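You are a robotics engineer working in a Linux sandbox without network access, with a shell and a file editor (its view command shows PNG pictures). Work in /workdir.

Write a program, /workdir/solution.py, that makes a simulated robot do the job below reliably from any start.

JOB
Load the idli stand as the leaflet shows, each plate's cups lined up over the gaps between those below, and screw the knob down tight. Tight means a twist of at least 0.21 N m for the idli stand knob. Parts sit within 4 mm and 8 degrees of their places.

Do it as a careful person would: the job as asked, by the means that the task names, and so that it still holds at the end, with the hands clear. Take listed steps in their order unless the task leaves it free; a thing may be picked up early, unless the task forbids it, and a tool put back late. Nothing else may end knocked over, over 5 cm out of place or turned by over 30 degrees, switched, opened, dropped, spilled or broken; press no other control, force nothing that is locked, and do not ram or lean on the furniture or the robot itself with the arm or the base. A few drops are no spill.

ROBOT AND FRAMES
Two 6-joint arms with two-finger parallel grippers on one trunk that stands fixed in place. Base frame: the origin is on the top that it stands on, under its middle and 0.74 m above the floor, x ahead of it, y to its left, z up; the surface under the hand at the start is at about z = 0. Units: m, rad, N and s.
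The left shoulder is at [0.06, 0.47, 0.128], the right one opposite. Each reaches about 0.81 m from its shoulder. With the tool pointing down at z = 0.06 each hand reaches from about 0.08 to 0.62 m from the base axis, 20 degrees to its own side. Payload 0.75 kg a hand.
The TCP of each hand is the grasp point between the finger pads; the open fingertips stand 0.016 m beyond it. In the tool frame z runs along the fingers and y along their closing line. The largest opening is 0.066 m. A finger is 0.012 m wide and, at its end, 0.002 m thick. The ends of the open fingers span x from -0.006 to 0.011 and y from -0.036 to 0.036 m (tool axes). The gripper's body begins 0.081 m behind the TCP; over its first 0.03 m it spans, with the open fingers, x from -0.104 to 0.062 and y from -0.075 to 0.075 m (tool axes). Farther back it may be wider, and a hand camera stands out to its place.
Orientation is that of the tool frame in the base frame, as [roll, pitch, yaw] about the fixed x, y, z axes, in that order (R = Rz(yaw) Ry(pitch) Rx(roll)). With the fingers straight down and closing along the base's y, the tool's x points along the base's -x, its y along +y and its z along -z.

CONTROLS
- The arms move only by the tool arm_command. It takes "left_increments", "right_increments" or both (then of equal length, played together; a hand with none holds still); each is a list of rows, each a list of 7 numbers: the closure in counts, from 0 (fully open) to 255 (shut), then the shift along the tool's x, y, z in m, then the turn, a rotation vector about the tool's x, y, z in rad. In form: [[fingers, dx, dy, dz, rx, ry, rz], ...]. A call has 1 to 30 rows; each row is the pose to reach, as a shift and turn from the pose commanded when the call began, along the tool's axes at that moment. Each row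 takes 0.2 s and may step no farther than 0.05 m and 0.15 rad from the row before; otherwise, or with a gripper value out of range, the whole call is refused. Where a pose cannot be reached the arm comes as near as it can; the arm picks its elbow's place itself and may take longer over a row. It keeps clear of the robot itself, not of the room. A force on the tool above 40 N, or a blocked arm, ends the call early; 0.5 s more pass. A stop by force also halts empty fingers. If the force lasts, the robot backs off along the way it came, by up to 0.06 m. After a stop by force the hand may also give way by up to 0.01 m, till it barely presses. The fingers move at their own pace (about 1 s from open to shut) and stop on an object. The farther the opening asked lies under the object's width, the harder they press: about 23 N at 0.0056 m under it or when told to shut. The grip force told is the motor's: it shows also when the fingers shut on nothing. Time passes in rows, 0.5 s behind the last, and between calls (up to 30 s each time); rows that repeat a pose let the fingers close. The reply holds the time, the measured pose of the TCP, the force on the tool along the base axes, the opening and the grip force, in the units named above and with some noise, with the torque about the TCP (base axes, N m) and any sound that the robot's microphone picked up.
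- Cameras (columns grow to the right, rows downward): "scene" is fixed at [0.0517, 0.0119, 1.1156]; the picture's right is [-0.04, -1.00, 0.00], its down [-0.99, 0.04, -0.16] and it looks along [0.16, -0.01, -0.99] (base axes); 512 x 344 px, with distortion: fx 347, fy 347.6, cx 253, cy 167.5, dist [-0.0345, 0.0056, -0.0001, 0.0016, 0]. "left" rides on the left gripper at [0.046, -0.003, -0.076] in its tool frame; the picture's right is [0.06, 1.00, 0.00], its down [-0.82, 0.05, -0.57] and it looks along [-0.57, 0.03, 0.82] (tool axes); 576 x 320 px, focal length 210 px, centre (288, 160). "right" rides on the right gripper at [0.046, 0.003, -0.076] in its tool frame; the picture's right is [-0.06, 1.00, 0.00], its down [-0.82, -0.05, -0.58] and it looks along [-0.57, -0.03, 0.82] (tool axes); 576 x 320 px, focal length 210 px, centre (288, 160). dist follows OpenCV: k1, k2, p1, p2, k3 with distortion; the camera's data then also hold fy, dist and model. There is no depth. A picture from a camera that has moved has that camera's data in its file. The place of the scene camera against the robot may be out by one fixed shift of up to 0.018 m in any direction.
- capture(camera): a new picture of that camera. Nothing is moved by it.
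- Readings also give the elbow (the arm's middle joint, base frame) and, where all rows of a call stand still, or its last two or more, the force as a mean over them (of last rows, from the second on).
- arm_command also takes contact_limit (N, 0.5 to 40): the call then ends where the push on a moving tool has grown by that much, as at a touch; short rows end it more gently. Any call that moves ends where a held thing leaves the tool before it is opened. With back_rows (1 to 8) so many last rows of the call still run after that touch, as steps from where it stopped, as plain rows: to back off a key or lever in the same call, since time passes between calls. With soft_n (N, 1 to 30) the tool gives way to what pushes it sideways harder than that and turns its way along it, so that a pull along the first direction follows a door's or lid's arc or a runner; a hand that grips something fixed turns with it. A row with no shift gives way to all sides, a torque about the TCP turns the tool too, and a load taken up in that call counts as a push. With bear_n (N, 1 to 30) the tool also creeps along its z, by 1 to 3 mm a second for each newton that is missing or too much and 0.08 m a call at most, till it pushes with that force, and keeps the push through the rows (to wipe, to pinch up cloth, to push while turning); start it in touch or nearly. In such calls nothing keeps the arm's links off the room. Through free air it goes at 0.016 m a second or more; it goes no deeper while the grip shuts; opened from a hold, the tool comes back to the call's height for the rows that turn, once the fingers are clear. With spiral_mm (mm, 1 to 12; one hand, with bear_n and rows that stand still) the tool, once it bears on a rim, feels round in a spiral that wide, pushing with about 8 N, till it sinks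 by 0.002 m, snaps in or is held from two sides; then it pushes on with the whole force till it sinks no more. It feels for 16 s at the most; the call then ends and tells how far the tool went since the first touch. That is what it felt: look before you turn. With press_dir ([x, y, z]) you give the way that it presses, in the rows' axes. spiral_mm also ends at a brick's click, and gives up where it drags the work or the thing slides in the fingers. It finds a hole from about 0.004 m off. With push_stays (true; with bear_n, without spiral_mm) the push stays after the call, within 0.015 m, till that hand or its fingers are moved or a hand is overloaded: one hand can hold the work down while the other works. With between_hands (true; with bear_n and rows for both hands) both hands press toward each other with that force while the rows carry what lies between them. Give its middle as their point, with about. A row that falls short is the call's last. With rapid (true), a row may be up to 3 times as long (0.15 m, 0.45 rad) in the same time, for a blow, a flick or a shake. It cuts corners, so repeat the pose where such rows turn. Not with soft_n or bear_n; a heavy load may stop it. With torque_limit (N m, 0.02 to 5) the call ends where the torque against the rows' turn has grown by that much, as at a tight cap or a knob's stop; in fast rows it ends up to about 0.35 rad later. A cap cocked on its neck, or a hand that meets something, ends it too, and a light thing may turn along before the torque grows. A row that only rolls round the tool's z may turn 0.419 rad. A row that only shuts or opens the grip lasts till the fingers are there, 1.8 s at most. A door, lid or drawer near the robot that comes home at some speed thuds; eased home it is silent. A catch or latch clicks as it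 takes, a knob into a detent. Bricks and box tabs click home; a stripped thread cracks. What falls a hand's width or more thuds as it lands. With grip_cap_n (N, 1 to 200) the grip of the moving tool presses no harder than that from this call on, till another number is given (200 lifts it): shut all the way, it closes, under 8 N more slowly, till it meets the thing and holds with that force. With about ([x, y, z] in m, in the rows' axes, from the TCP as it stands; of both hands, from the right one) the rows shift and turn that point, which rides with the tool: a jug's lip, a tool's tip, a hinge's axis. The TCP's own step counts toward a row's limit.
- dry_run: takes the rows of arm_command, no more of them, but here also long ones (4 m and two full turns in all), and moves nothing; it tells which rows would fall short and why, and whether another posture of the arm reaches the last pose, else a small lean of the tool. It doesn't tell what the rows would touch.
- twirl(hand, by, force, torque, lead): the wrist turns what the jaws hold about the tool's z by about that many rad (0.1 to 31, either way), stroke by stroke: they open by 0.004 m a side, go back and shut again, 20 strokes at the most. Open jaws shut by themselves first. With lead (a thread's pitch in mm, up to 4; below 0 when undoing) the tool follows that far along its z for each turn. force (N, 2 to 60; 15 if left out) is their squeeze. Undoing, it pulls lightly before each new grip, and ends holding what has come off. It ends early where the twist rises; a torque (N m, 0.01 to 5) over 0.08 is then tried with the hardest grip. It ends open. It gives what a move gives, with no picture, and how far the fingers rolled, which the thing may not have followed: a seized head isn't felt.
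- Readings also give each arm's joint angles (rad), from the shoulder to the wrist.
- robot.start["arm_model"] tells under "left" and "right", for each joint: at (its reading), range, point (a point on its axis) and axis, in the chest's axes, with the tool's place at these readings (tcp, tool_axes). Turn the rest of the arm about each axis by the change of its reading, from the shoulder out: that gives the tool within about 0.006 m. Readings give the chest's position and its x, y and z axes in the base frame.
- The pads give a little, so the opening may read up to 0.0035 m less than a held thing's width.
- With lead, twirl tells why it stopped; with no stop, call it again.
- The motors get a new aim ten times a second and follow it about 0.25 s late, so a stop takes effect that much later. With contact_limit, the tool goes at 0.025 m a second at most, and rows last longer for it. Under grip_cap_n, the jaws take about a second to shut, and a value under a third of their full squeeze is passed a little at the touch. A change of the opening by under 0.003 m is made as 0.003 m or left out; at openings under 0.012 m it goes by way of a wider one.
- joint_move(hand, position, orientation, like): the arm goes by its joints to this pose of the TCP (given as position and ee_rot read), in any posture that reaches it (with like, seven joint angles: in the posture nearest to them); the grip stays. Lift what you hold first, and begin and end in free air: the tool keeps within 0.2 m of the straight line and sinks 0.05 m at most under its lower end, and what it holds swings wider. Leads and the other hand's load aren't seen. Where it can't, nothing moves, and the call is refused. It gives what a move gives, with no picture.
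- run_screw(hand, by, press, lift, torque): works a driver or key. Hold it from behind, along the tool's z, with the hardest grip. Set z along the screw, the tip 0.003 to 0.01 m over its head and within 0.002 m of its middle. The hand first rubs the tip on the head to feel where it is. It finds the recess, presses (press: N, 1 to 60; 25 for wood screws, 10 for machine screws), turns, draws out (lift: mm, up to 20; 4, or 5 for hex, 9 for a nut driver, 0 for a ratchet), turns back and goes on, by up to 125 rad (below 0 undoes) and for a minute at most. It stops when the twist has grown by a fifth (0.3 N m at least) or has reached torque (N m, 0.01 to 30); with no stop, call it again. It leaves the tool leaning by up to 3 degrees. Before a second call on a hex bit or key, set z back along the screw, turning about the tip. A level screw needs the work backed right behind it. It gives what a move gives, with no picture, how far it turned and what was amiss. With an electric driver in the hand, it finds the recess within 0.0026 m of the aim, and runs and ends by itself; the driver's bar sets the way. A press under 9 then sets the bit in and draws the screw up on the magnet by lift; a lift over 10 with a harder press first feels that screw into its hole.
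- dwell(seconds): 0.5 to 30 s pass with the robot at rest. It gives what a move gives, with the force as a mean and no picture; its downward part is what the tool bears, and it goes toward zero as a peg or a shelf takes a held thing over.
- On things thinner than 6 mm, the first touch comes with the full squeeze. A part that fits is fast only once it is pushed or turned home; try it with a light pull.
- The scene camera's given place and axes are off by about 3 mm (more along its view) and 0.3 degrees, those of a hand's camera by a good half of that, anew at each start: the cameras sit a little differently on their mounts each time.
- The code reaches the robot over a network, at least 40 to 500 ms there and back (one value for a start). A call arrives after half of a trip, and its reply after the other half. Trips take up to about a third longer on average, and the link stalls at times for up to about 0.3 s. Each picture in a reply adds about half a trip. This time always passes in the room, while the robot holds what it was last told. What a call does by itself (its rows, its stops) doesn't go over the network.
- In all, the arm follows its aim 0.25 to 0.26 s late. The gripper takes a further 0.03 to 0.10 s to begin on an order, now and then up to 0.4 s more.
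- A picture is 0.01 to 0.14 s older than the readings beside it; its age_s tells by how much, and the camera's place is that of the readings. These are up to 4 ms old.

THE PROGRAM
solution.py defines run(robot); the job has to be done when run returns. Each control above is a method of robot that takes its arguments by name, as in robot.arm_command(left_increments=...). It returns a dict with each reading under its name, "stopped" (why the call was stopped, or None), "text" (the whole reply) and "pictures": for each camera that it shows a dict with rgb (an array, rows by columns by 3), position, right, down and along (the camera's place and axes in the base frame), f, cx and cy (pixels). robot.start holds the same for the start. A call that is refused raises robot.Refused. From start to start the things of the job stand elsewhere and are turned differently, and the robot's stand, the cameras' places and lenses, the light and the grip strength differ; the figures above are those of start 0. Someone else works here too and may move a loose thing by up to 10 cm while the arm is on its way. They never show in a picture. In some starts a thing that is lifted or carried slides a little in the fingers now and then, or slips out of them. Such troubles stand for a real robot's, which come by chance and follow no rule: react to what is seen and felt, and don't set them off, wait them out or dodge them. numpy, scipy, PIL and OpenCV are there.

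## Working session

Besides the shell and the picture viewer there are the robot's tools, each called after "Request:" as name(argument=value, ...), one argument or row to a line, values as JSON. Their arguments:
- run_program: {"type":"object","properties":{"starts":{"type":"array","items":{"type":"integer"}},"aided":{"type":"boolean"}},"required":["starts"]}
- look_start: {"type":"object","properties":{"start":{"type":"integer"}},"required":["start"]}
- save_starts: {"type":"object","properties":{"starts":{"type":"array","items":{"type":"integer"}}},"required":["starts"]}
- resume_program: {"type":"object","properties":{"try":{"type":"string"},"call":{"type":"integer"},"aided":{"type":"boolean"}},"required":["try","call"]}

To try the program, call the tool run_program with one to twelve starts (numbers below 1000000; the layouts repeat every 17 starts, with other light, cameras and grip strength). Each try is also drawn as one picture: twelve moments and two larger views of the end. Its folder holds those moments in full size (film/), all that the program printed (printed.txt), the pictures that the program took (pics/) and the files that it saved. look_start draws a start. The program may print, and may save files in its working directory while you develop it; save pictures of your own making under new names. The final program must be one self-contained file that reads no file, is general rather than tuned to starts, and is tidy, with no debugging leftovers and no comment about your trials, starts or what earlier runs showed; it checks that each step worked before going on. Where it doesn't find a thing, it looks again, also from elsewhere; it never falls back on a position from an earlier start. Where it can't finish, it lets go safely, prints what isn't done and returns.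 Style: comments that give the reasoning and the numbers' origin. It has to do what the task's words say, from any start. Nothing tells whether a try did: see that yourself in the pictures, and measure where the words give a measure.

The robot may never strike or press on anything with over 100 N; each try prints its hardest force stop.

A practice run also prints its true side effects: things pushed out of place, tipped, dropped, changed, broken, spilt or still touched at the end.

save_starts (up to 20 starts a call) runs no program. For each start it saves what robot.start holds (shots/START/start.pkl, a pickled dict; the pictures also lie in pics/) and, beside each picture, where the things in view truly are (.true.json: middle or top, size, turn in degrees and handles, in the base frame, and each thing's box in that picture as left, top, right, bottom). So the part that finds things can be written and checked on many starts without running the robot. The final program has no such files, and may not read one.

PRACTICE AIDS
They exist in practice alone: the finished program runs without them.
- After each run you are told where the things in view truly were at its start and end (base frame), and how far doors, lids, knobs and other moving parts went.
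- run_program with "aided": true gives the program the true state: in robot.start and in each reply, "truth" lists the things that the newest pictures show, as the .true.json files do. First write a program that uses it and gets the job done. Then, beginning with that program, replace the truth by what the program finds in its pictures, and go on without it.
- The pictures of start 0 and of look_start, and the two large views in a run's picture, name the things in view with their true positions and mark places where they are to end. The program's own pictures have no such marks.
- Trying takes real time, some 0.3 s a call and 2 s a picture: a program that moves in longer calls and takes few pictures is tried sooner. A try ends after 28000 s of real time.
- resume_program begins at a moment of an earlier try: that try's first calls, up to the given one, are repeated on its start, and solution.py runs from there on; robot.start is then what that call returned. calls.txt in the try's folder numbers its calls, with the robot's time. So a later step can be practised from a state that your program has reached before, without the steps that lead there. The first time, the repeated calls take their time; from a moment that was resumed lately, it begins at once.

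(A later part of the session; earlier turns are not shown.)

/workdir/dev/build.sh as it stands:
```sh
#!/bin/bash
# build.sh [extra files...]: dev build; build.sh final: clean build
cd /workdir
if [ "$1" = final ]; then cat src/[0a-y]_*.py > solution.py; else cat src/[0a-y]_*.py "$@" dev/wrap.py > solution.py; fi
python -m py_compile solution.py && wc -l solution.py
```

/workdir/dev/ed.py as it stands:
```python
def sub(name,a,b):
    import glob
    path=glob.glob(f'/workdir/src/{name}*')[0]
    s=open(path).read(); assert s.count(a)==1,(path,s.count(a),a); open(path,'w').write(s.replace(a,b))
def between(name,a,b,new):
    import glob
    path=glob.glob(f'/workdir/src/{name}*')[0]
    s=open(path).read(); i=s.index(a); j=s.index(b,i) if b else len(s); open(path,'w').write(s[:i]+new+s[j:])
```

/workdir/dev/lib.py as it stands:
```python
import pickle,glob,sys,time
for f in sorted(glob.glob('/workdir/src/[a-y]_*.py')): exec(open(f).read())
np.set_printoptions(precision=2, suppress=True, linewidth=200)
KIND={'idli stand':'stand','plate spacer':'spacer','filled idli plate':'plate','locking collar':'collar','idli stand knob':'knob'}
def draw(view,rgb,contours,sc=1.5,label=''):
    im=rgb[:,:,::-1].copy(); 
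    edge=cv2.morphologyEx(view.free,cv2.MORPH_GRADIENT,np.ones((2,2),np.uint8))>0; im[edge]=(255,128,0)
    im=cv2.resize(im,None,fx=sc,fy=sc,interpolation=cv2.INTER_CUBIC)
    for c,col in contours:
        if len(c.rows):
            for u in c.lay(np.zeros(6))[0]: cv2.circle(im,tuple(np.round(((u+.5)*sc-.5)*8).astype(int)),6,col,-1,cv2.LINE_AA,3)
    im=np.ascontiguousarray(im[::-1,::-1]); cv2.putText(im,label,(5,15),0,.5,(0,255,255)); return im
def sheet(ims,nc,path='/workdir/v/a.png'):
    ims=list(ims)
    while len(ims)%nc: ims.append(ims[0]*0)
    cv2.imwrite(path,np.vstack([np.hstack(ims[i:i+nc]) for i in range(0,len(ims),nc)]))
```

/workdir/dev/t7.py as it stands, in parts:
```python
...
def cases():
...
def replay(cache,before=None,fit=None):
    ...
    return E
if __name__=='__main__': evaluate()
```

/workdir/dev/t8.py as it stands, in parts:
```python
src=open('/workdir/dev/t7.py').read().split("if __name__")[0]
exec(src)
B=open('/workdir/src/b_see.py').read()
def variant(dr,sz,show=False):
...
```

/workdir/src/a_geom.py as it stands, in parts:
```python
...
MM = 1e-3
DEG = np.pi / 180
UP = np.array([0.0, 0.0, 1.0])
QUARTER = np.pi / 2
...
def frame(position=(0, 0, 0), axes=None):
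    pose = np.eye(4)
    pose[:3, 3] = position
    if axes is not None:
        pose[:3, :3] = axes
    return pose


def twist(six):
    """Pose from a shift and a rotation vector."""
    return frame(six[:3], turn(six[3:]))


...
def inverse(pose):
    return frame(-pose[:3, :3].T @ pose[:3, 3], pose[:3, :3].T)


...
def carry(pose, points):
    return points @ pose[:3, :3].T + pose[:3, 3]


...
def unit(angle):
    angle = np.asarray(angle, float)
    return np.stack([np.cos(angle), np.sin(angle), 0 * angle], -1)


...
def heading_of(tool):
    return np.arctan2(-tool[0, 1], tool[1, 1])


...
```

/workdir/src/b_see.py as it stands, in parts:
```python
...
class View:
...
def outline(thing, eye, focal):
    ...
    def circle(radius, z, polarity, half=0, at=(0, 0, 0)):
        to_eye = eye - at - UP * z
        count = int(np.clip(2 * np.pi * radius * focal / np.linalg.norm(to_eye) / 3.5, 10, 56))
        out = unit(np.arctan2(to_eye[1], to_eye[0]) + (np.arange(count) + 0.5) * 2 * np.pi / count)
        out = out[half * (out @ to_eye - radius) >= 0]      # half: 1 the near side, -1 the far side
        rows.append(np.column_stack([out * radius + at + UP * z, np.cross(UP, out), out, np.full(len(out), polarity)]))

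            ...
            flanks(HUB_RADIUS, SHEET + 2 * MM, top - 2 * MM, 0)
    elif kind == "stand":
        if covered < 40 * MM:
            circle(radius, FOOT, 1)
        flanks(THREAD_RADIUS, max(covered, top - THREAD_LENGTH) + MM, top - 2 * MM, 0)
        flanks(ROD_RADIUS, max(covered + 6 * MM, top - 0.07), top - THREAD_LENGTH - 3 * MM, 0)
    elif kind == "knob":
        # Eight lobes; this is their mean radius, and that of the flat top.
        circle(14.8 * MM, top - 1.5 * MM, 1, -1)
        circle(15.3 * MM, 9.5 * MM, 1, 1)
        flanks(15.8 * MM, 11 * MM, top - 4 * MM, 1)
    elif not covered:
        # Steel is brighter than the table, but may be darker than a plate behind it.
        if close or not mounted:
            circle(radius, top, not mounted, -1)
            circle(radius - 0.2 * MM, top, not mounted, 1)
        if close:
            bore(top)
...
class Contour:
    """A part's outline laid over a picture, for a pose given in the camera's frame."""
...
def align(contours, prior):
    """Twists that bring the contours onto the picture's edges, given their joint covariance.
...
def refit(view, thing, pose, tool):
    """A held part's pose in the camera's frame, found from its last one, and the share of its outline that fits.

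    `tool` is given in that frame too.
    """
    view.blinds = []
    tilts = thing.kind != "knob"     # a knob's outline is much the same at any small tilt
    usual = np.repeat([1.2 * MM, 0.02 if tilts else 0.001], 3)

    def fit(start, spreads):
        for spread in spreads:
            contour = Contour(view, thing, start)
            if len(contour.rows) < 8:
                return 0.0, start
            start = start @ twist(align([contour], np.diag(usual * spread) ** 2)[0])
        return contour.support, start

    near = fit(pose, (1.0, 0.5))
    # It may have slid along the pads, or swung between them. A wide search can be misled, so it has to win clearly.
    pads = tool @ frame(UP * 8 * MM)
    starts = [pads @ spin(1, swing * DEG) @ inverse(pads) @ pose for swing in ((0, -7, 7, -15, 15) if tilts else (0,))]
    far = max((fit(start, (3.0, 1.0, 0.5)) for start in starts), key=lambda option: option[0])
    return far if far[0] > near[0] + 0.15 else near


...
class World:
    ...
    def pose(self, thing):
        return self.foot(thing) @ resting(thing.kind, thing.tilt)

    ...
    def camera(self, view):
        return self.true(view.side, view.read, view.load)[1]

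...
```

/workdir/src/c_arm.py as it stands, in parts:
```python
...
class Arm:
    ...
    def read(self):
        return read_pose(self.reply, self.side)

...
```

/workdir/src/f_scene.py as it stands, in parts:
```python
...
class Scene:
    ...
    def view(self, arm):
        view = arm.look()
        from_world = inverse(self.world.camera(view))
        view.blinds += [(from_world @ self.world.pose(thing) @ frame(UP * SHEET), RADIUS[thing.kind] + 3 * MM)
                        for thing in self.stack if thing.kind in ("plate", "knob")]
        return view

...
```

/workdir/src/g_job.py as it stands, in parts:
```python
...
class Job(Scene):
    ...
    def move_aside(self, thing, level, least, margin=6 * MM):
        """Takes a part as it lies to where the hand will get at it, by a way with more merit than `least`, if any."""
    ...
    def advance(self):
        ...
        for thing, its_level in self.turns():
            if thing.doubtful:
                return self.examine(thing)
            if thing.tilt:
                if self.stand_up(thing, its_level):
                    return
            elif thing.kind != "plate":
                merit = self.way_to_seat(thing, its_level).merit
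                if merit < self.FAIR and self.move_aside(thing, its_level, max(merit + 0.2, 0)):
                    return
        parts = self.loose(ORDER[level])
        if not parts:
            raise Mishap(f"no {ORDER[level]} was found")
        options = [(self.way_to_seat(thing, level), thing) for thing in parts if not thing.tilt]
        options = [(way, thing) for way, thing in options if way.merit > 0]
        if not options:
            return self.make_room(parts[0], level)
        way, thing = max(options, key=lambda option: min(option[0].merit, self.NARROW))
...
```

```bash
cd /workdir && cat > dev/t9.py <<'E'
exec(open('/workdir/dev/t7.py').read().split("if __name__")[0])
B=open('/workdir/src/b_see.py').read()
s=B.replace('circle(14.8 * MM, top - 1.5 * MM, 1, -1)','circle(14.55 * MM, top - 1.5 * MM, 1, -1)').replace('circle(15.3 * MM, 9.5 * MM, 1, 1)','circle(15.05 * MM, 9.5 * MM, 1, 1)')
s=s.replace("    usual = np.repeat([1.2 * MM, 0.02 if tilts else 0.001], 3)\n",f"    usual = np.repeat([1.2 * MM, 0.02 if tilts else 0.001], 3); usual[2]=.4*MM\n"); exec(s)
X=[]
for name,c in cases():
    D=[]
    def fit(job,arm,view,k):
        g=refit(view,arm.held,arm.grip,inverse(arm.camera)@arm.tool)[1]
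        W=job.world; h=heading_of(arm.tool); ax=np.array([unit(h),unit(h+QUARTER)])
        if k in (1,2,3):
            P=W.pose(job.marker); rel=inverse(W.camera(view))@P
            view.blinds=[(frame(carry(g,UP*13*MM)),22*MM)]
            for _ in range(2):
                c=Contour(view,job.marker,rel); rel=rel@twist(align([c],np.diag([2*MM,2*MM,2*MM,.03,.03,.02])**2)[0])
            Q=W.camera(view)@rel; up=UP*(162*MM-P[2,3])
            D.append([*(1e3*ax@(carry(Q,up)-carry(P,up))),*(ax@Q[:3,2]/DEG),1e3*(Q[2,3]-P[2,3]),*(1e3*ax@(P[:3,3]-job.rod))])
        return g
    r=replay(c,None,fit); D=np.array(D); X.append([*r[:2,:2].mean(0),*D[1:].mean(0),*D[0]])
    print(name,'err',r[:2,:2].mean(0).round(1),'near: tip shift, tilt, dz, plate-rod',D[1:].mean(0).round(1),'far',D[0,:5].round(1))
X=np.array(X); print(X.mean(0).round(2)); print(X.std(0).round(2)); print(np.corrcoef(X.T)[:2].round(2))
E
python dev/t9.py
```

```text
026_start28 err [0.  1.1] near: tip shift, tilt, dz, plate-rod [-1.3  1.7 -0.9  1.4 -0.7 -0.2 -0.4] far [-0.7  0.1 -0.1  0.   0.1]
026_start29 err [-1.7 -0.6] near: tip shift, tilt, dz, plate-rod [-1.2 -0.4 -0.8 -0.1 -0.5 -0.2  0.1] far [-0.2 -0.4  0.2 -0.5  0.3]
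026_start34 err [ 0.1 -0.2] near: tip shift, tilt, dz, plate-rod [-0.  -0.6  0.2 -0.6 -0.  -0.2  0.3] far [ 0.4 -0.4 -0.3 -0.8 -0.4]
026_start35 err [0.3 0.4] near: tip shift, tilt, dz, plate-rod [-1.4  0.8 -1.1  0.7 -0.6  0.4 -0.5] far [-1.   1.2 -0.2  0.1  0.5]
026_start36 err [-0.7  0.1] near: tip shift, tilt, dz, plate-rod [-0.3 -0.6  0.1 -0.3 -0.4 -0.   0.3] far [ 0.2  0.7 -0.3 -0.2 -0.5]
026_start39 err [ 1.1 -0.3] near: tip shift, tilt, dz, plate-rod [ 0.1 -0.5 -0.1 -0.5 -0.1  0.1 -0.3] far [ 0.2 -0.6 -0.1 -0.3  0.3]
026_start41 err [0.2 1.1] near: tip shift, tilt, dz, plate-rod [-0.6  0.7 -0.9  1.  -1.5 -0.2 -0.2] far [-1.4 -0.5 -0.2 -0.7  1.1]
026_start43 err [0.8 1.9] near: tip shift, tilt, dz, plate-rod [ 0.1 -0.1  0.  -0.3 -0.3  0.4  0.7] far [-0.  -0.2  0.  -0.3  0.2]
026_start44 err [-0.   0.8] near: tip shift, tilt, dz, plate-rod [ 0.1 -0.1 -0.2 -0.2 -0.1 -0.5  0. ] far [ 0.5 -1.5 -1.1 -1.1 -1.3]
026_start45 err [-0.1 -0.7] near: tip shift, tilt, dz, plate-rod [-1.3  1.4 -0.8  1.3 -0.7 -0.5 -0.1] far [-0.6  0.4 -0.2 -0.   0.2]
029_start63 err [0.7 0.1] near: tip shift, tilt, dz, plate-rod [-0.8 -0.5 -0.3 -0.2 -0.7 -0.2 -0.2] far [-0.1  0.4 -0.3 -0.3 -0.1]
029_start65 err [ 1.  -0.4] near: tip shift, tilt, dz, plate-rod [ 1.4 -0.   2.3 -0.6  1.6  0.   0.1] far [ 0.1  0.1  0.6 -0.5  0. ]
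031_start60 err [-1.7 -1.5] near: tip shift, tilt, dz, plate-rod [ 0.3 -0.5  0.1 -0.4 -0.2  0.1  0.5] far [-0.1 -0.7 -0.6 -0.9 -0.5]
031_start64 err [ 0.1 -1.8] near: tip shift, tilt, dz, plate-rod [-0.8  1.5 -0.3  1.4 -0.8  0.1 -0.7] far [-0.9  0.4 -0.3  0.1 -0. ]
031_start66 err [0.4 1.6] near: tip shift, tilt, dz, plate-rod [-0.2 -0.8  0.8 -1.1  0.3  0.2 -0.1] far [ 0.1  0.4 -0.1 -0.5 -0.1]
031_start74 err [-0.7  0.4] near: tip shift, tilt, dz, plate-rod [-1.4  0.4 -1.7  0.8 -1.   0.  -0.1] far [-0.1  1.1  0.3  0.3  0.2]
031_start76 err [-1.   0.2] near: tip shift, tilt, dz, plate-rod [ 0.5 -1.2  0.4 -0.9 -0.   0.2 -0.1] far [ 0.7  0.8 -0.5  0.3 -1.3]
031_start77 err [-0.2  0.8] near: tip shift, tilt, dz, plate-rod [ 0.1 -0.5  0.4 -0.5  0.3 -0.  -0.4] far [ 0.4 -0.6 -0.  -0.5 -0.3]
033_start85 err [-0.5  0.7] near: tip shift, tilt, dz, plate-rod [-0.6 -0.2 -0.5  0.  -0.4  0.4 -0.4] far [-0.1  0.8 -0.2  0.3  0.1]
033_start86 err [-0.8  0.1] near: tip shift, tilt, dz, plate-rod [-0.9  1.  -0.4  0.9 -0.4 -0.4  0.2] far [-0.5  0.9 -0.1  0.2  0.5]
033_start87 err [ 0.8 -0.2] near: tip shift, tilt, dz, plate-rod [-0.1 -0.2  0.1 -0.3 -0.2 -0.3 -0. ] far [-0.6 -0.  -0.   0.   0.5]
033_start88 err [0.1 0.2] near: tip shift, tilt, dz, plate-rod [-0.5  1.2 -0.5  1.3 -0.8  0.2  0.2] far [-0.   0.3 -0.  -0.  -0. ]
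033_start89 err [-1.1 -2.3] near: tip shift, tilt, dz, plate-rod [ 0.7  0.   0.6  0.2 -0.7  0.1  0.2] far [ 1.6  0.5  0.1  0.3 -0.7]
033_start90 err [ 2.1 -1.5] near: tip shift, tilt, dz, plate-rod [ 0.2 -0.4 -0.  -0.4 -0.4  0.1 -0.3] far [ 0.  -0.3  0.1 -0.1  0.5]
033_start91 err [ 0.4 -1.3] near: tip shift, tilt, dz, plate-rod [-0.7 -0.8 -0.4 -1.  -0.2 -0.8  0.2] far [ 0.  -0.7 -0.2 -0.5 -0.2]
033_start92 err [0.1 0.2] near: tip shift, tilt, dz, plate-rod [ 1.2 -0.6  2.2 -0.2  1.  -0.2 -0. ] far [-0.4  0.5  0.6 -0.1  0.2]
033_start93 err [ 1.  -0.6] near: tip shift, tilt, dz, plate-rod [-0.8  1.1 -0.8  1.4 -1.2  0.1  0.2] far [-1.1  0.8 -0.3  0.2  0.2]
033_start94 err [1.5 0.7] near: tip shift, tilt, dz, plate-rod [ 0.3 -0.6  0.9 -0.7  1.4  0.2 -0.3] far [ 0.   0.5  0.4 -0.1 -0.3]
033_start95 err [-1.   0.6] near: tip shift, tilt, dz, plate-rod [-0.6 -0.7 -0.3 -0.3 -0.5 -0.   0.2] far [ 0.2  0.4 -0.2 -0.1 -0.4]
033_start96 err [-1.   0.5] near: tip shift, tilt, dz, plate-rod [-1.9  1.3 -1.7  1.2 -0.7  0.3 -0.2] far [-1.   0.3 -0.3 -0.2  0.4]
[ 0.01 -0.01 -0.35  0.07 -0.12  0.11 -0.28 -0.03 -0.03 -0.15  0.15 -0.1  -0.19 -0.03  0.01  0.01]
[0.89 0.96 0.77 0.81 0.88 0.79 0.67 0.28 0.3  0.61 0.62 0.33 0.37 0.5  0.29 0.32]
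[[ 1.    0.08  0.26 -0.02  0.26 -0.14  0.28  0.06 -0.23 -0.15 -0.12  0.27 -0.03  0.29  0.02 -0.3 ]
 [ 0.08  1.   -0.13 -0.05 -0.07 -0.05  0.1   0.22 -0.03 -0.17  0.06  0.   -0.14  0.1   0.18  0.  ]]
```

```bash
cd /workdir && grep -h "TAKE\|SET_DOWN\|MOVE_ASIDE\|STATE" runs/033_start90/trace.txt | head -24 | cut -c1-420; echo; n=$(grep -n "MISHAP" runs/033_start95/trace.txt | head -1 | cut -d: -f1); sed -n "$((n-26)),$((n+3))p" runs/033_start95/trace.txt | cut -c1-330; grep -h "SHIFT_STAND\|STATE\|TRUTH" runs/033_start95/trace.txt | head -8 | cut -c1-380
```

```text
[29 62] STATE plate [186.7 311.9   0. ] 85.5 | plate [356.8 275.3  -0. ] 82.2 | plate [ 340.5 -150.    -0. ] 76.2 | plate [ 234.8 -318.1    0. ] 87.6 | stand [247.2  38.7   0. ] 0.0 | knob [140.3 -13.8   0. ] 0.0 | collar [120.2 160.3   0. ] 0.0 | spacer [142.9  54.4  -0. ] 0.0 | spacer [403.6 126.    0. ] 0.0 | spacer [368.6  50.8  -0. ] 0.0 | spacer [ 108.2 -246.9   -0. ] 0.0
[29 62] MOVE_ASIDE knob [140.33 -13.81   0.  ] tilt 0 cpu 8
[29 62] TAKE 0 left knob [140.33 -13.81   0.  ] heading -97 lean 32 merit 0.59
[46 100] SET_DOWN 0 [ 90. 210.   0.] yaw 60 tilt 0
[61 124] STATE plate [186.7 312.    0. ] 85.4 | plate [356.7 275.1  -0. ] 82.2 | plate [ 340.4 -149.9   -0. ] 76.2 | plate [ 234.7 -318.    -0. ] 87.6 | stand [247.   38.5   0. ] 0.0 | knob [ 90.8 208.2   0. ] 59.7 | collar [120.1 160.5  -0. ] 0.0 | spacer [142.8  54.6  -0. ] 0.0 | spacer [403.3 125.9   0. ] 0.0 | spacer [368.3  50.8  -0. ] 0.0 | spacer [ 108.3 -246.5   -0. ] 0.0
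[61 124] MOVE_ASIDE done True <knob [0.093, 0.203] z0.0 y-15.0 t0> cpu 13
[61 124] MOVE_ASIDE collar [120.05 160.46  -0.  ] tilt 0 cpu 13
[61 124] TAKE 0 left collar [120.05 160.46  -0.  ] heading 157 lean 32 merit 0.69
[77 153] SET_DOWN 0 [ 90. 150.   0.] yaw -15 tilt 0
[90 172] STATE plate [186.2 312.1   0. ] 85.4 | plate [356.2 275.3  -0. ] 82.2 | plate [ 339.9 -149.9   -0. ] 76.3 | plate [ 234.4 -318.    -0. ] 87.6 | stand [246.5  38.6   0.1] 0.0 | knob [ 89.6 208.6   0.1] 59.7 | collar [ 94.7 149.   -0. ] 75.1 | spacer [142.3  54.6  -0. ] 0.0 | spacer [402.8 126.1  -0. ] 0.0 | spacer [367.8  50.9  -0. ] 0.0 | spacer [ 107.9 -246.5   -0. ] 0.0
[90 172] MOVE_ASIDE done True <collar [0.097, 0.145] z0.0 y-134.0 t0> cpu 14
[90 172] MOVE_ASIDE collar [ 94.67 149.05  -0.03] tilt 0 cpu 15
[90 172] TAKE 0 right collar [ 94.67 149.05  -0.03] heading 90 lean 32 merit 0.72
[109 211] SET_DOWN 0 [ 90. 150.   0.] yaw -15 tilt 0
[124 230] STATE plate [185.7 312.2   0. ] 85.5 | plate [355.7 275.5  -0. ] 82.2 | plate [ 339.7 -149.7   -0. ] 76.3 | plate [ 234.2 -317.8    0. ] 87.6 | stand [246.2  38.7   0.1] 0.0 | knob [ 89.5 208.4   0.1] 59.7 | collar [ 92.3 151.4  -0. ] 75.2 | spacer [142.   54.7  -0. ] 0.0 | spacer [402.5 126.1  -0. ] 0.0 | spacer [367.5  51.   -0. ] 0.0 | spacer [ 107.7 -246.3   -0. ] 0.0
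[124 230] MOVE_ASIDE done True <collar [0.096, 0.147] z0.0 y-133.0 t0> cpu 16
[124 230] MOVE_ASIDE collar [ 92.3  151.45  -0.02] tilt 0 cpu 16
[124 230] TAKE 0 right collar [ 92.3  151.45  -0.02] heading 90 lean 32 merit 0.69
[139 250] SET_DOWN 0 [ 90. -90.   0.] yaw 30 tilt 0
[152 270] STATE plate [185.6 312.    0. ] 85.5 | plate [355.6 275.3  -0. ] 82.2 | plate [ 339.4 -149.8   -0. ] 76.2 | plate [ 233.8 -317.9    0. ] 87.6 | stand [246.   38.5   0.1] 0.0 | knob [ 89.4 208.2   0.1] 59.7 | collar [ 90.7 -88.6   0. ] 29.8 | spacer [141.9  54.6  -0. ] 0.0 | spacer [402.3 125.9  -0. ] 0.0 | spacer [367.4  50.8  -0. ] 0.0 | spacer [ 107.4 -246.3   -0. ] 0.0
[152 270] MOVE_ASIDE done True <collar [0.095, -0.091] z0.0 y-88.0 t0> cpu 17
[152 270] TAKE 0 left spacer [141.85  54.56  -0.01] heading -105 lean 32 merit 0.66
[204 346] STATE plate [185.3 312.1   0. ] 85.5 | plate [355.3 275.4  -0. ] 82.2 | plate [ 338.9 -149.9   -0. ] 76.4 | plate [ 233.6 -317.6   -0. ] 87.6 | stand [246.   38.4   0.1] 90.0 | knob [ 89.3 208.2   0.1] 59.7 | collar [ 91.7 -88.1  -0. ] 29.9 | spacer* [246.2  38.8  11.8] 74.8 | spacer [401.9 125.5  -0. ] 0.0 | spacer [366.9  50.2  -0. ] 0.0 | spacer [ 107.3 -246.1   -0. ] 0.0
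[207 358] TAKE 1 right plate [ 338.85 -149.9    -0.02] heading 9 lean 32 merit 0.97

[72 149]  fingers l 0.066 w 66.0 f 0.1
[73 149]  look l dtool [-0.03 -0.06 -0.04] seen pl90 sp100 sp100 st92(1.2) missed 
[74 152]  move l [324.27 -40.65 225.  ] miss [ 0.66  0.1  -6.28] q [-1.1   0.59  0.97  0.03  1.06 -0.05] 
[75 154]  move l [284.75  28.62 218.72] miss [ 1.68 -1.49 -1.41] q [-1.11  0.31  1.37  0.04  0.93 -0.07] 
[76 154]  look l dtool [-0.04 -0.07 -0.01] seen kn100 pl88 sp100 sp100 pl98 st97 missed 
[76 154] STATE plate [253.9 295.6   0. ] 89.7 | plate [404.3 174.3  -0. ] 7.7 | plate [ 328.  -373.5    0. ] 58.7 | plate [ 392.8 -192.    -0. ] 77.7 | stand [326.2 -39.4   0. ] 90.0 | knob [ 238.7 -128.8    0. ] 0.0 | collar [199.3 137.6  -0. ] 0.0 | spacer [ 253.6 -212.7   -0. ] 0.0 | spacer [151.7 -93.3  -0. ] 0.0 | spacer [2
[76 154] TRUTH stand [0.323, -0.039] 0.0 y11.0 t0 | spacer [0.202, 0.066] 0.0 y87.0 t0 | plate [0.4, 0.175] 0.0 y8.0 t0 | spacer [0.252, -0.213] 0.0 y70.0 t0 | plate [0.39, -0.191] 0.0 y78.0 t0 | spacer [0.15, -0.095] 0.0 y8.0 t0 | plate [0.249, 0.295] 0.0 y0.0 t0 | spacer [0.154, -0.235] 0.0 y48.0 t0 | plate [0.327, -0.371] 0.0
[76 154] MOVE_ASIDE knob [ 238.68 -128.75    0.02] tilt 0 cpu 10
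[76 154] TAKE 0 right knob [ 238.68 -128.75    0.02] heading 97 lean 32 merit 0.97
[77 161]  move l [220. 370. 270.] miss [-1.68  2.34  3.39] q [-0.47 -0.42  1.78 -0.1   1.72  0.84] 
[78 166]  move r [ 238.96 -130.85  225.  ] miss [-1.08 -0.4   0.23] q [ 0.88  0.    1.7   0.49  1.06 -0.96] 
[79 166]  watch l dtool [-0.08 -0.04 -0.01] seen st98 missed 
[80 169]  move r [ 238.96 -130.85   69.06] miss [2.89 0.7  2.02] q [ 0.87  0.21  2.03  0.77  0.6  -1.36] 
[81 169]  look r dtool [ 0.2   1.48 -0.44] seen kn96 sp100 sp95 co100 st100 missed 
[82 172]   step r z 46.1 miss [3.7  0.88 2.36] [ 0.27 -0.64 -0.23] F [2.9 0.9 6.9] w 46.0 
[83 173]   step r z 46.1 miss [ 0.81  0.24 -0.23] [-0.17 -0.31 -0.27] F [-0.3 -2.   3.7] w 46.0 
[84 175]   step r z 36.1 miss [-0.06  1.15  1.15] [-0.1  -0.    0.17] F [1.8 2.8 5.4] w 46.0 
[85 175]  look r dtool [ 0.04  0.17 -0.11] seen kn100 sp100 st100 missed 
[86 177]   step r z 30.1 miss [0.28 0.9  0.53] [ 0.32 -0.17  0.02] F [2.3 3.2 6.6] w 46.0 
[87 178]   step r z 26.6 miss [-0.26 -0.91  0.  ] [ 0.39 -0.14 -0.07] F [1.5 2.5 6.7] w 46.0 
[88 180]   step r z 24.1 miss [-0.17 -0.96 -1.71] [-0.1   0.11  0.17] F [-7.8 -8.1  3.2] w 46.0 
[89 182]   step r z 24.1 miss [ 1.34 -0.74  1.24] [-0.14 -0.35  0.22] F [ 0.6 -0.6 -8.6] w 46.0 
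[90 183]   step r z 24.1 miss [1.47 1.18 1.56] [ 0.17 -0.41 -0.17] F [-2.3 -4.9  2.8] w 46.0 
[91 184]   step r z 24.1 miss [1.36 1.19 1.06] [ 0.18 -0.41 -0.06] F [-3.3 -3.8  4.8] w 46.0 
[92 186]   step r z 24.1 miss [1.66 1.29 1.06] [ 0.18 -0.41 -0.06] F [-2.3 -3.6  4.7] w 46.0 
[93 188]   step r z 24.1 miss [1.65 1.5  0.76] [ 0.18 -0.41 -0.06] F [-3.4 -3.6  4.2] w 46.0 
[93 188] MISHAP the fingers did not get round the knob
[93 188] RECOVER
[93 188] STATE plate [253.8 295.5   0. ] 89.8 | plate [404.2 174.3  -0. ] 7.7 | plate [ 327.9 -373.3    0. ] 58.7 | plate [ 392.7 -191.8   -0. ] 77.7 | stand [326. -39.   0.] 90.0 | knob [ 238.8 -128.9    0. ] 0.0 | collar [199.3 137.4  -0. ] 0.0 | spacer [ 253.6 -212.5   -0. ] 0.0 | spacer [151.7 -93.3  -0. ] 0.0 | spacer [205.
[93 188] TRUTH stand [0.323, -0.039] 0.0 y11.0 t0 | spacer [0.202, 0.066] 0.0 y87.0 t0 | plate [0.4, 0.175] 0.0 y8.0 t0 | spacer [0.252, -0.213] 0.0 y70.0 t0 | plate [0.39, -0.191] 0.0 y78.0 t0 | spacer [0.15, -0.095] 0.0 y8.0 t0 | plate [0.249, 0.295] 0.0 y0.0 t0 | spacer [0.154, -0.235] 0.0 y48.0 t0 | plate [0.327, -0.371] 0.0
[29 71] STATE plate [253.8 296.1   0. ] 89.8 | plate [404.5 175.   -0. ] 7.7 | plate [ 327.7 -373.9    0. ] 58.7 | plate [ 392.4 -192.4   -0. ] 77.6 | stand [360.9  -9.7   0. ] 0.0 | knob [ 238.7 -128.6    0. ] 0.0 | collar [199.4 138.    0. ] 0.0 | spacer [ 253.6 -213.3   -0. ] 0.0 | spacer [151.6 -93.4  -0. ] 0.0 | spacer [205.1  68.   -0. ] 0.0 | spacer [ 154.8 -234.9    0. 
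[29 71] TRUTH stand [0.357, -0.01] 0.0 y7.0 t0 | spacer [0.202, 0.066] 0.0 y87.0 t0 | plate [0.4, 0.175] 0.0 y8.0 t0 | spacer [0.252, -0.213] 0.0 y70.0 t0 | plate [0.39, -0.191] 0.0 y78.0 t0 | spacer [0.15, -0.095] 0.0 y8.0 t0 | plate [0.249, 0.295] 0.0 y0.0 t0 | spacer [0.154, -0.235] 0.0 y48.0 t0 | plate [0.327, -0.371] 0.0 y59.0 t0 | collar [0.196, 0.136] 0.0 y35.0 t0 | knob
[29 71] SHIFT_STAND 0 [337.8  -37.32   0.  ]
[54 121] STATE plate [253.9 295.7   0. ] 89.7 | plate [404.3 174.4  -0. ] 7.7 | plate [ 328.1 -373.5    0. ] 58.7 | plate [ 392.7 -192.    -0. ] 77.7 | stand [340.1 -35.4   0. ] 0.0 | knob [ 238.6 -128.7    0. ] 0.0 | collar [199.3 137.6  -0. ] 0.0 | spacer [ 253.6 -212.8   -0. ] 0.0 | spacer [151.6 -93.3  -0. ] 0.0 | spacer [205.   67.8  -0. ] 0.0 | spacer [ 155.  -234.3   -0.
[54 121] TRUTH stand [0.337, -0.035] 0.0 y8.0 t0 | spacer [0.202, 0.066] 0.0 y87.0 t0 | plate [0.4, 0.175] 0.0 y8.0 t0 | spacer [0.252, -0.213] 0.0 y70.0 t0 | plate [0.39, -0.191] 0.0 y78.0 t0 | spacer [0.15, -0.095] 0.0 y8.0 t0 | plate [0.249, 0.295] 0.0 y0.0 t0 | spacer [0.154, -0.235] 0.0 y48.0 t0 | plate [0.327, -0.371] 0.0 y59.0 t0 | collar [0.196, 0.136] 0.0 y35.0 t0 | kn
[54 121] SHIFT_STAND 0 [325.08 -40.83   0.  ]
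[76 154] STATE plate [253.9 295.6   0. ] 89.7 | plate [404.3 174.3  -0. ] 7.7 | plate [ 328.  -373.5    0. ] 58.7 | plate [ 392.8 -192.    -0. ] 77.7 | stand [326.2 -39.4   0. ] 90.0 | knob [ 238.7 -128.8    0. ] 0.0 | collar [199.3 137.6  -0. ] 0.0 | spacer [ 253.6 -212.7   -0. ] 0.0 | spacer [151.7 -93.3  -0. ] 0.0 | spacer [205.   67.7  -0. ] 0.0 | spacer [ 155.1 -234.2   -0
[76 154] TRUTH stand [0.323, -0.039] 0.0 y11.0 t0 | spacer [0.202, 0.066] 0.0 y87.0 t0 | plate [0.4, 0.175] 0.0 y8.0 t0 | spacer [0.252, -0.213] 0.0 y70.0 t0 | plate [0.39, -0.191] 0.0 y78.0 t0 | spacer [0.15, -0.095] 0.0 y8.0 t0 | plate [0.249, 0.295] 0.0 y0.0 t0 | spacer [0.154, -0.235] 0.0 y48.0 t0 | plate [0.327, -0.371] 0.0 y59.0 t0 | collar [0.196, 0.136] 0.0 y35.0 t0 | k
```

```bash
cd /workdir && python - <<'E'
exec(open('dev/ed.py').read())
sub('b','circle(14.8 * MM, top - 1.5 * MM, 1, -1)','circle(14.55 * MM, top - 1.5 * MM, 1, -1)')
sub('b','circle(15.3 * MM, 9.5 * MM, 1, 1)','circle(15.05 * MM, 9.5 * MM, 1, 1)')
sub('b','''    tilts = thing.kind != "knob"     # a knob's outline is much the same at any small tilt
    usual = np.repeat([1.2 * MM, 0.02 if tilts else 0.001], 3)
''','''    # A knob's outline is much the same at any small tilt, and its lobes make it a poor gauge of distance.
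    # So its height in the fingers, which tells whether it is on the rod, is changed only on good evidence.
    tilts = thing.kind != "knob"
    usual = np.repeat([1.2 * MM, 0.02], 3) if tilts else np.array([1.2 * MM, 1.2 * MM, 0.4 * MM, 0.001, 0.001, 0.001])
''')
sub('g','''                if merit < self.FAIR and self.move_aside(thing, its_level, max(merit + 0.2, 0)):
''','''                # A little under fair, or else a part that was just put on a fair spot might be moved again.
                if merit < self.FAIR - 0.1 and self.move_aside(thing, its_level, max(merit + 0.2, 0)):
''')
E
python dev/t7.py | tail -1; dev/build.sh; awk 'length>120 {print FILENAME":"FNR}' src/*.py; grep -n "FAIR" dev/plan.py
```

```text
mean [ 0.01 -0.01  0.63 29.94] sd [0.89 0.96 0.59 0.87] max [ 2.1  2.3  1.8 31.5] radial max [1.8 2.  2.3 2.5 2.6]
1881 solution.py
```

Request:
run_program(
  starts=[97,98,99,100,101,110,107,106,103,104,105,109],
  aided=true,
)

```text
start 97: the program ran to its end; ended at 1443 s after 810 calls; force stops 0; side effects: none; picture: runs/034_start97/film.png
truly, at the start (base frame, m): idli stand middle [0.32, -0.059, 0.081], turned -89.0 degrees; plate spacer middle [0.15, -0.059, 0.009], turned -93.0 degrees; filled idli plate middle [0.382, 0.145, 0.014], turned -82.0 degrees; plate spacer middle [0.392, -0.424, 0.009], turned -46.0 degrees; filled idli plate middle [0.4, -0.245, 0.014], turned -104.0 degrees; plate spacer middle [0.268, -0.191, 0.009], turned -157.0 degrees; filled idli plate middle [0.207, 0.312, 0.014], turned -80.0 degrees; plate spacer middle [0.151, -0.117, 0.009], turned -168.0 degrees; filled idli plate middle [0.273, -0.426, 0.014], turned -91.0 degrees; locking collar middle [0.231, 0.099, 0.005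], turned -111.0 degrees; idli stand knob middle [0.184, -0.003, 0.013], turned -83.0 degrees; idli stand leaflet middle [0.609, -0.06, 0.133], turned -90.0 degrees
truly, at the end (base frame, m): idli stand middle [0.321, -0.055, 0.081], turned -93.0 degrees; filled idli plate middle [0.322, -0.054, 0.062], turned -140.0 degrees; filled idli plate middle [0.322, -0.055, 0.03], turned 176.0 degrees; filled idli plate middle [0.321, -0.054, 0.126], turned 38.0 degrees; filled idli plate middle [0.322, -0.054, 0.094], turned 174.0 degrees; locking collar middle [0.321, -0.054, 0.144], turned -144.0 degrees; idli stand knob middle [0.321, -0.055, 0.162], turned 146.0 degrees
The stand is loaded and the knob is tight.
calls 810 t 1442.6 level 10 tight True

start 98: the program ran to its end; ended at 1102 s after 793 calls; force stops 0; side effects: none; picture: runs/034_start98/film.png
truly, at the start (base frame, m): idli stand middle [0.31, -0.01, 0.081], turned -90.0 degrees; plate spacer middle [0.417, -0.017, 0.009], turned -180.0 degrees; filled idli plate middle [0.378, 0.181, 0.014], turned 0.0 degrees; plate spacer middle [0.09, 0.087, 0.009], turned 164.0 degrees; filled idli plate middle [0.377, -0.173, 0.014], turned -91.0 degrees; plate spacer middle [0.043, 0.207, 0.009], turned 7.0 degrees; filled idli plate middle [0.256, 0.423, 0.014], turned 20.0 degrees; plate spacer middle [0.227, 0.153, 0.009], turned 88.0 degrees; filled idli plate middle [0.38, -0.39, 0.014], turned -62.0 degrees; locking collar middle [0.226, -0.139, 0.005], turned 101.0 degrees; idli stand knob middle [0.137, -0.019, 0.013], turned -114.0 degrees; idli stand leaflet middle [0.612, 0.013, 0.133], turned -89.0 degrees
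truly, at the end (base frame, m): idli stand middle [0.297, -0.028, 0.081], turned -94.0 degrees; filled idli plate middle [0.298, -0.027, 0.062], turned 41.0 degrees; filled idli plate middle [0.297, -0.028, 0.03], turned 176.0 degrees; filled idli plate middle [0.297, -0.027, 0.126], turned -140.0 degrees; filled idli plate middle [0.298, -0.028, 0.094], turned -94.0 degrees; locking collar middle [0.298, -0.028, 0.144], turned 124.0 degrees; idli stand knob middle [0.297, -0.028, 0.162], turned -58.0 degrees
The stand is loaded and the knob is tight.
calls 793 t 1101.9 level 10 tight True

start 99: the program ran to its end; ended at 1112 s after 804 calls; force stops 0; side effects: none; picture: runs/034_start99/film.png
truly, at the start (base frame, m): idli stand middle [0.346, 0.045, 0.081], turned -84.0 degrees; plate spacer middle [0.202, 0.057, 0.009], turned -74.0 degrees; filled idli plate middle [0.369, 0.217, 0.014], turned -94.0 degrees; plate spacer middle [0.137, 0.095, 0.009], turned 14.0 degrees; filled idli plate middle [0.376, -0.137, 0.014], turned -85.0 degrees; plate spacer middle [0.104, -0.063, 0.009], turned 106.0 degrees; filled idli plate middle [0.271, 0.438, 0.014], turned -129.0 degrees; plate spacer middle [0.186, -0.098, 0.009], turned 27.0 degrees; filled idli plate middle [0.145, -0.273, 0.014], turned 35.0 degrees; locking collar middle [0.242, 0.257, 0.005], turned 125.0 degrees; idli stand knob middle [0.145, 0.022, 0.013], turned -110.0 degrees; idli stand leaflet middle [0.615, 0.022, 0.133], turned -90.0 degrees
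truly, at the end (base frame, m): idli stand middle [0.349, 0.046, 0.081], turned -87.0 degrees; filled idli plate middle [0.349, 0.047, 0.03], turned -4.0 degrees; filled idli plate middle [0.35, 0.047, 0.062], turned -139.0 degrees; filled idli plate middle [0.349, 0.047, 0.126], turned -49.0 degrees; filled idli plate middle [0.35, 0.047, 0.094], turned 86.0 degrees; locking collar middle [0.349, 0.047, 0.144], turned 45.0 degrees; idli stand knob middle [0.349, 0.046, 0.162], turned -99.0 degrees
Trying again: the collar is not where it was seen.
The stand is loaded and the knob is tight.
calls 804 t 1112.4 level 10 tight True

start 100: the program ran to its end; ended at 1228 s after 854 calls; force stops 0; side effects: none; picture: runs/034_start100/film.png
truly, at the start (base frame, m): idli stand middle [0.312, -0.001, 0.081], turned -95.0 degrees; plate spacer middle [0.21, -0.113, 0.009], turned -107.0 degrees; filled idli plate middle [0.405, 0.192, 0.014], turned -88.0 degrees; plate spacer middle [0.075, -0.107, 0.009], turned -106.0 degrees; filled idli plate middle [0.398, -0.222, 0.014], turned -92.0 degrees; plate spacer middle [0.274, 0.097, 0.009], turned -67.0 degrees; filled idli plate middle [0.23, 0.3, 0.014], turned -38.0 degrees; plate spacer middle [0.227, -0.297, 0.009], turned 179.0 degrees; filled idli plate middle [0.257, -0.45, 0.014], turned 104.0 degrees; locking collar middle [0.463, 0.055, 0.005], turned 8.0 degrees; idli stand knob middle [0.206, 0.036, 0.013], turned -111.0 degrees; idli stand leaflet middle [0.612, 0.009, 0.133], turned -90.0 degrees
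truly, at the end (base frame, m): idli stand middle [0.303, -0.029, 0.081], turned -95.0 degrees; filled idli plate middle [0.302, -0.03, 0.062], turned -46.0 degrees; filled idli plate middle [0.302, -0.03, 0.03], turned 180.0 degrees; filled idli plate middle [0.303, -0.03, 0.094], turned -91.0 degrees; filled idli plate middle [0.303, -0.028, 0.126], turned 44.0 degrees; locking collar middle [0.303, -0.029, 0.144], turned 19.0 degrees; idli stand knob middle [0.303, -0.029, 0.162], turned -27.0 degrees
The stand is loaded and the knob is tight.
calls 854 t 1227.9 level 10 tight True

start 101: the program ran to its end; ended at 1524 s after 841 calls; force stops 0; side effects: none; picture: runs/034_start101/film.png
truly, at the start (base frame, m): idli stand middle [0.322, -0.003, 0.081], turned -99.0 degrees; plate spacer middle [0.242, 0.121, 0.009], turned 31.0 degrees; filled idli plate middle [0.4, 0.189, 0.014], turned -87.0 degrees; plate spacer middle [0.2, 0.18, 0.009], turned 110.0 degrees; filled idli plate middle [0.382, -0.206, 0.014], turned -106.0 degrees; plate spacer middle [0.445, -0.053, 0.009], turned 11.0 degrees; filled idli plate middle [0.22, 0.333, 0.014], turned -67.0 degrees; plate spacer middle [0.183, 0.092, 0.009], turned -110.0 degrees; filled idli plate middle [0.173, -0.296, 0.014], turned -98.0 degrees; locking collar middle [0.154, -0.057, 0.005], turned 0.0 degrees; idli stand knob middle [0.205, -0.143, 0.013], turned -94.0 degrees; idli stand leaflet middle [0.609, -0.01, 0.133], turned -90.0 degrees
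truly, at the end (base frame, m): idli stand middle [0.307, 0.037, 0.081], turned -105.0 degrees; filled idli plate middle [0.306, 0.036, 0.03], turned -3.0 degrees; filled idli plate middle [0.306, 0.037, 0.062], turned -48.0 degrees; filled idli plate middle [0.306, 0.037, 0.094], turned -3.0 degrees; filled idli plate middle [0.307, 0.037, 0.126], turned 132.0 degrees; locking collar middle [0.307, 0.037, 0.144], turned -49.0 degrees; idli stand knob middle [0.307, 0.037, 0.162], turned -121.0 degrees
Trying again: the right arm stopped: stopped in row 4 (right hand): the held thing left the tool; the commanded pose is now the measured one.
The stand is loaded and the knob is tight.
calls 841 t 1524.3 level 10 tight True

start 110: the program ran to its end; ended at 1227 s after 865 calls; force stops 0; side effects: none; picture: runs/034_start110/film.png
truly, at the start (base frame, m): idli stand middle [0.335, -0.05, 0.081], turned -91.0 degrees; plate spacer middle [0.198, -0.165, 0.009], turned -97.0 degrees; filled idli plate middle [0.39, 0.15, 0.014], turned -80.0 degrees; plate spacer middle [0.455, -0.032, 0.009], turned -19.0 degrees; filled idli plate middle [0.396, -0.237, 0.014], turned -98.0 degrees; plate spacer middle [0.246, -0.143, 0.009], turned -159.0 degrees; filled idli plate middle [0.189, 0.305, 0.014], turned -86.0 degrees; plate spacer middle [0.212, -0.264, 0.009], turned -17.0 degrees; filled idli plate middle [0.267, -0.424, 0.014], turned -87.0 degrees; locking collar middle [0.11, -0.048, 0.005], turned -137.0 degrees; idli stand knob middle [0.22, -0.022, 0.013], turned -28.0 degrees; idli stand leaflet middle [0.609, -0.06, 0.133], turned -90.0 degrees
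truly, at the end (base frame, m): idli stand middle [0.336, -0.045, 0.081], turned -96.0 degrees; filled idli plate middle [0.335, -0.044, 0.062], turned -141.0 degrees; filled idli plate middle [0.336, -0.044, 0.03], turned 175.0 degrees; filled idli plate middle [0.335, -0.044, 0.094], turned -6.0 degrees; filled idli plate middle [0.336, -0.044, 0.126], turned -142.0 degrees; locking collar middle [0.336, -0.044, 0.144], turned 158.0 degrees; idli stand knob middle [0.336, -0.045, 0.162], turned 144.0 degrees
Trying again: the knob is not where it was seen.
The stand is loaded and the knob is tight.
calls 865 t 1227.2 level 10 tight True

start 107: the program ran to its end; ended at 1332 s after 926 calls; force stops 0; side effects: none; picture: runs/034_start107/film.png
truly, at the start (base frame, m): idli stand middle [0.248, 0.034, 0.081], turned -93.0 degrees; plate spacer middle [0.37, 0.045, 0.009], turned -161.0 degrees; filled idli plate middle [0.358, 0.27, 0.014], turned -98.0 degrees; plate spacer middle [0.144, 0.05, 0.009], turned -139.0 degrees; filled idli plate middle [0.34, -0.154, 0.014], turned -104.0 degrees; plate spacer middle [0.405, 0.12, 0.009], turned -44.0 degrees; filled idli plate middle [0.189, 0.308, 0.014], turned -95.0 degrees; plate spacer middle [0.109, -0.25, 0.009], turned 115.0 degrees; filled idli plate middle [0.234, -0.321, 0.014], turned -93.0 degrees; locking collar middle [0.122, 0.156, 0.005], turned -118.0 degrees; idli stand knob middle [0.141, -0.018, 0.013], turned -73.0 degrees; idli stand leaflet middle [0.568, 0.015, 0.133], turned -89.0 degrees
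truly, at the end (base frame, m): idli stand middle [0.245, 0.044, 0.081], turned -92.0 degrees; filled idli plate middle [0.245, 0.043, 0.062], turned -46.0 degrees; filled idli plate middle [0.246, 0.044, 0.03], turned 0.0 degrees; filled idli plate middle [0.245, 0.044, 0.094], turned -1.0 degrees; filled idli plate middle [0.245, 0.044, 0.126], turned 44.0 degrees; locking collar middle [0.245, 0.044, 0.144], turned 141.0 degrees; idli stand knob middle [0.245, 0.044, 0.162], turned -24.0 degrees
The stand is loaded and the knob is tight.
calls 926 t 1331.6 level 10 tight True

start 106: the program ran to its end; ended at 1081 s after 767 calls; force stops 0; side effects: none; picture: runs/034_start106/film.png
truly, at the start (base frame, m): idli stand middle [0.337, 0.048, 0.081], turned -83.0 degrees; plate spacer middle [0.279, 0.143, 0.009], turned -172.0 degrees; filled idli plate middle [0.409, 0.222, 0.014], turned -85.0 degrees; plate spacer middle [0.167, 0.067, 0.009], turned -154.0 degrees; filled idli plate middle [0.393, -0.159, 0.014], turned -96.0 degrees; plate spacer middle [0.209, -0.07, 0.009], turned -58.0 degrees; filled idli plate middle [0.334, 0.437, 0.014], turned 91.0 degrees; plate spacer middle [0.116, 0.014, 0.009], turned -19.0 degrees; filled idli plate middle [0.31, -0.397, 0.014], turned 100.0 degrees; locking collar middle [0.12, 0.109, 0.005], turned -17.0 degrees; idli stand knob middle [0.175, -0.011, 0.013], turned -71.0 degrees; idli stand leaflet middle [0.616, 0.034, 0.133], turned -91.0 degrees
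truly, at the end (base frame, m): idli stand middle [0.336, 0.05, 0.081], turned -93.0 degrees; filled idli plate middle [0.335, 0.05, 0.03], turned -11.0 degrees; filled idli plate middle [0.335, 0.05, 0.062], turned -146.0 degrees; filled idli plate middle [0.335, 0.049, 0.094], turned 79.0 degrees; filled idli plate middle [0.335, 0.05, 0.126], turned -146.0 degrees; locking collar middle [0.335, 0.049, 0.144], turned 36.0 degrees; idli stand knob middle [0.336, 0.05, 0.162], turned 101.0 degrees
Trying again: the plate is not where it was seen.
The stand is loaded and the knob is tight.
calls 767 t 1080.7 level 10 tight True

start 103: the program ran to its end; ended at 1635 s after 971 calls; force stops 0; side effects: none; picture: runs/034_start103/film.png
truly, at the start (base frame, m): idli stand middle [0.3, -0.008, 0.081], turned 86.0 degrees; plate spacer middle [0.083, 0.046, 0.009], turned 63.0 degrees; filled idli plate middle [0.4, 0.175, 0.014], turned -82.0 degrees; plate spacer middle [0.42, 0.051, 0.009], turned -44.0 degrees; filled idli plate middle [0.391, -0.19, 0.014], turned -95.0 degrees; plate spacer middle [0.184, 0.069, 0.009], turned 136.0 degrees; filled idli plate middle [0.329, 0.359, 0.014], turned -64.0 degrees; plate spacer middle [0.249, -0.183, 0.009], turned -116.0 degrees; filled idli plate middle [0.322, -0.392, 0.014], turned -92.0 degrees; locking collar middle [0.251, 0.168, 0.005], turned 126.0 degrees; idli stand knob middle [0.197, -0.009, 0.013], turned -118.0 degrees; idli stand leaflet middle [0.615, 0.086, 0.133], turned -91.0 degrees
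truly, at the end (base frame, m): idli stand middle [0.321, -0.045, 0.081], turned 76.0 degrees; filled idli plate middle [0.322, -0.045, 0.062], turned -52.0 degrees; filled idli plate middle [0.321, -0.046, 0.03], turned 173.0 degrees; filled idli plate middle [0.322, -0.045, 0.126], turned -53.0 degrees; filled idli plate middle [0.322, -0.045, 0.094], turned -6.0 degrees; locking collar middle [0.321, -0.045, 0.144], turned 147.0 degrees; idli stand knob middle [0.321, -0.045, 0.162], turned -164.0 degrees
Trying again: the stand is not where it was seen.
The stand is loaded and the knob is tight.
calls 971 t 1635.2 level 10 tight True

start 104: the program ran to its end; ended at 1329 s after 935 calls; force stops 0; side effects: none; picture: runs/034_start104/film.png
truly, at the start (base frame, m): idli stand middle [0.31, -0.01, 0.081], turned -90.0 degrees; plate spacer middle [0.199, 0.023, 0.009], turned 95.0 degrees; filled idli plate middle [0.381, 0.185, 0.014], turned -105.0 degrees; plate spacer middle [0.265, -0.096, 0.009], turned 121.0 degrees; filled idli plate middle [0.37, -0.219, 0.014], turned -99.0 degrees; plate spacer middle [0.113, 0.024, 0.009], turned 18.0 degrees; filled idli plate middle [0.267, 0.433, 0.014], turned 161.0 degrees; plate spacer middle [0.208, -0.189, 0.009], turned 169.0 degrees; filled idli plate middle [0.292, -0.442, 0.014], turned 8.0 degrees; locking collar middle [0.221, 0.086, 0.005], turned 85.0 degrees; idli stand knob middle [0.174, -0.052, 0.013], turned -86.0 degrees; idli stand leaflet middle [0.609, -0.01, 0.133], turned -90.0 degrees
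truly, at the end (base frame, m): idli stand middle [0.312, 0.027, 0.081], turned -92.0 degrees; filled idli plate middle [0.313, 0.027, 0.03], turned 179.0 degrees; filled idli plate middle [0.313, 0.027, 0.062], turned -136.0 degrees; filled idli plate middle [0.312, 0.028, 0.094], turned -2.0 degrees; filled idli plate middle [0.312, 0.027, 0.126], turned 133.0 degrees; locking collar middle [0.312, 0.028, 0.144], turned 51.0 degrees; idli stand knob middle [0.312, 0.027, 0.162], turned -97.0 degrees
Trying again: the plate is not where it was seen.
The stand is loaded and the knob is tight.
calls 935 t 1328.8 level 10 tight True

start 105: the program ran to its end; ended at 1040 s after 722 calls; force stops 0; side effects: none; picture: runs/034_start105/film.png
truly, at the start (base frame, m): idli stand middle [0.26, -0.068, 0.081], turned -90.0 degrees; plate spacer middle [0.049, -0.078, 0.009], turned 60.0 degrees; filled idli plate middle [0.353, 0.103, 0.014], turned -93.0 degrees; plate spacer middle [0.081, -0.009, 0.009], turned 179.0 degrees; filled idli plate middle [0.349, -0.269, 0.014], turned -97.0 degrees; plate spacer middle [0.133, -0.021, 0.009], turned 76.0 degrees; filled idli plate middle [0.3, 0.324, 0.014], turned -58.0 degrees; plate spacer middle [0.093, -0.222, 0.009], turned 91.0 degrees; filled idli plate middle [0.271, -0.512, 0.014], turned -11.0 degrees; locking collar middle [0.108, -0.125, 0.005], turned 11.0 degrees; idli stand knob middle [0.214, -0.224, 0.013], turned -79.0 degrees; idli stand leaflet middle [0.568, -0.072, 0.133], turned -90.0 degrees
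truly, at the end (base frame, m): idli stand middle [0.257, -0.061, 0.081], turned -90.0 degrees; filled idli plate middle [0.256, -0.061, 0.03], turned 180.0 degrees; filled idli plate middle [0.257, -0.062, 0.062], turned -46.0 degrees; filled idli plate middle [0.256, -0.061, 0.094], turned 179.0 degrees; filled idli plate middle [0.257, -0.061, 0.126], turned 134.0 degrees; locking collar middle [0.257, -0.061, 0.144], turned 26.0 degrees; idli stand knob middle [0.257, -0.061, 0.162], turned 33.0 degrees
The stand is loaded and the knob is tight.
calls 722 t 1040.0 level 10 tight True

start 109: the program ran to its end; ended at 1521 s after 885 calls; force stops 0; side effects: none; picture: runs/034_start109/film.png
truly, at the start (base frame, m): idli stand middle [0.323, -0.01, 0.081], turned -99.0 degrees; plate spacer middle [0.199, 0.067, 0.009], turned 143.0 degrees; filled idli plate middle [0.389, 0.173, 0.014], turned -84.0 degrees; plate spacer middle [0.081, -0.015, 0.009], turned 176.0 degrees; filled idli plate middle [0.4, -0.195, 0.014], turned -104.0 degrees; plate spacer middle [0.104, -0.063, 0.009], turned 119.0 degrees; filled idli plate middle [0.404, 0.402, 0.014], turned -171.0 degrees; plate spacer middle [0.234, -0.231, 0.009], turned 120.0 degrees; filled idli plate middle [0.341, -0.434, 0.014], turned 48.0 degrees; locking collar middle [0.453, -0.024, 0.005], turned -80.0 degrees; idli stand knob middle [0.157, -0.029, 0.013], turned -121.0 degrees; idli stand leaflet middle [0.615, -0.016, 0.133], turned -91.0 degrees
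truly, at the end (base frame, m): idli stand middle [0.306, -0.025, 0.081], turned -106.0 degrees; filled idli plate middle [0.305, -0.026, 0.062], turned -47.0 degrees; filled idli plate middle [0.307, -0.025, 0.03], turned -92.0 degrees; filled idli plate middle [0.306, -0.025, 0.126], turned 132.0 degrees; filled idli plate middle [0.306, -0.024, 0.094], turned -2.0 degrees; locking collar middle [0.305, -0.025, 0.144], turned 7.0 degrees; idli stand knob middle [0.306, -0.025, 0.162], turned -38.0 degrees
Trying again: the plate is not where it was seen.
The stand is loaded and the knob is tight.
calls 885 t 1520.4 level 10 tight True
```

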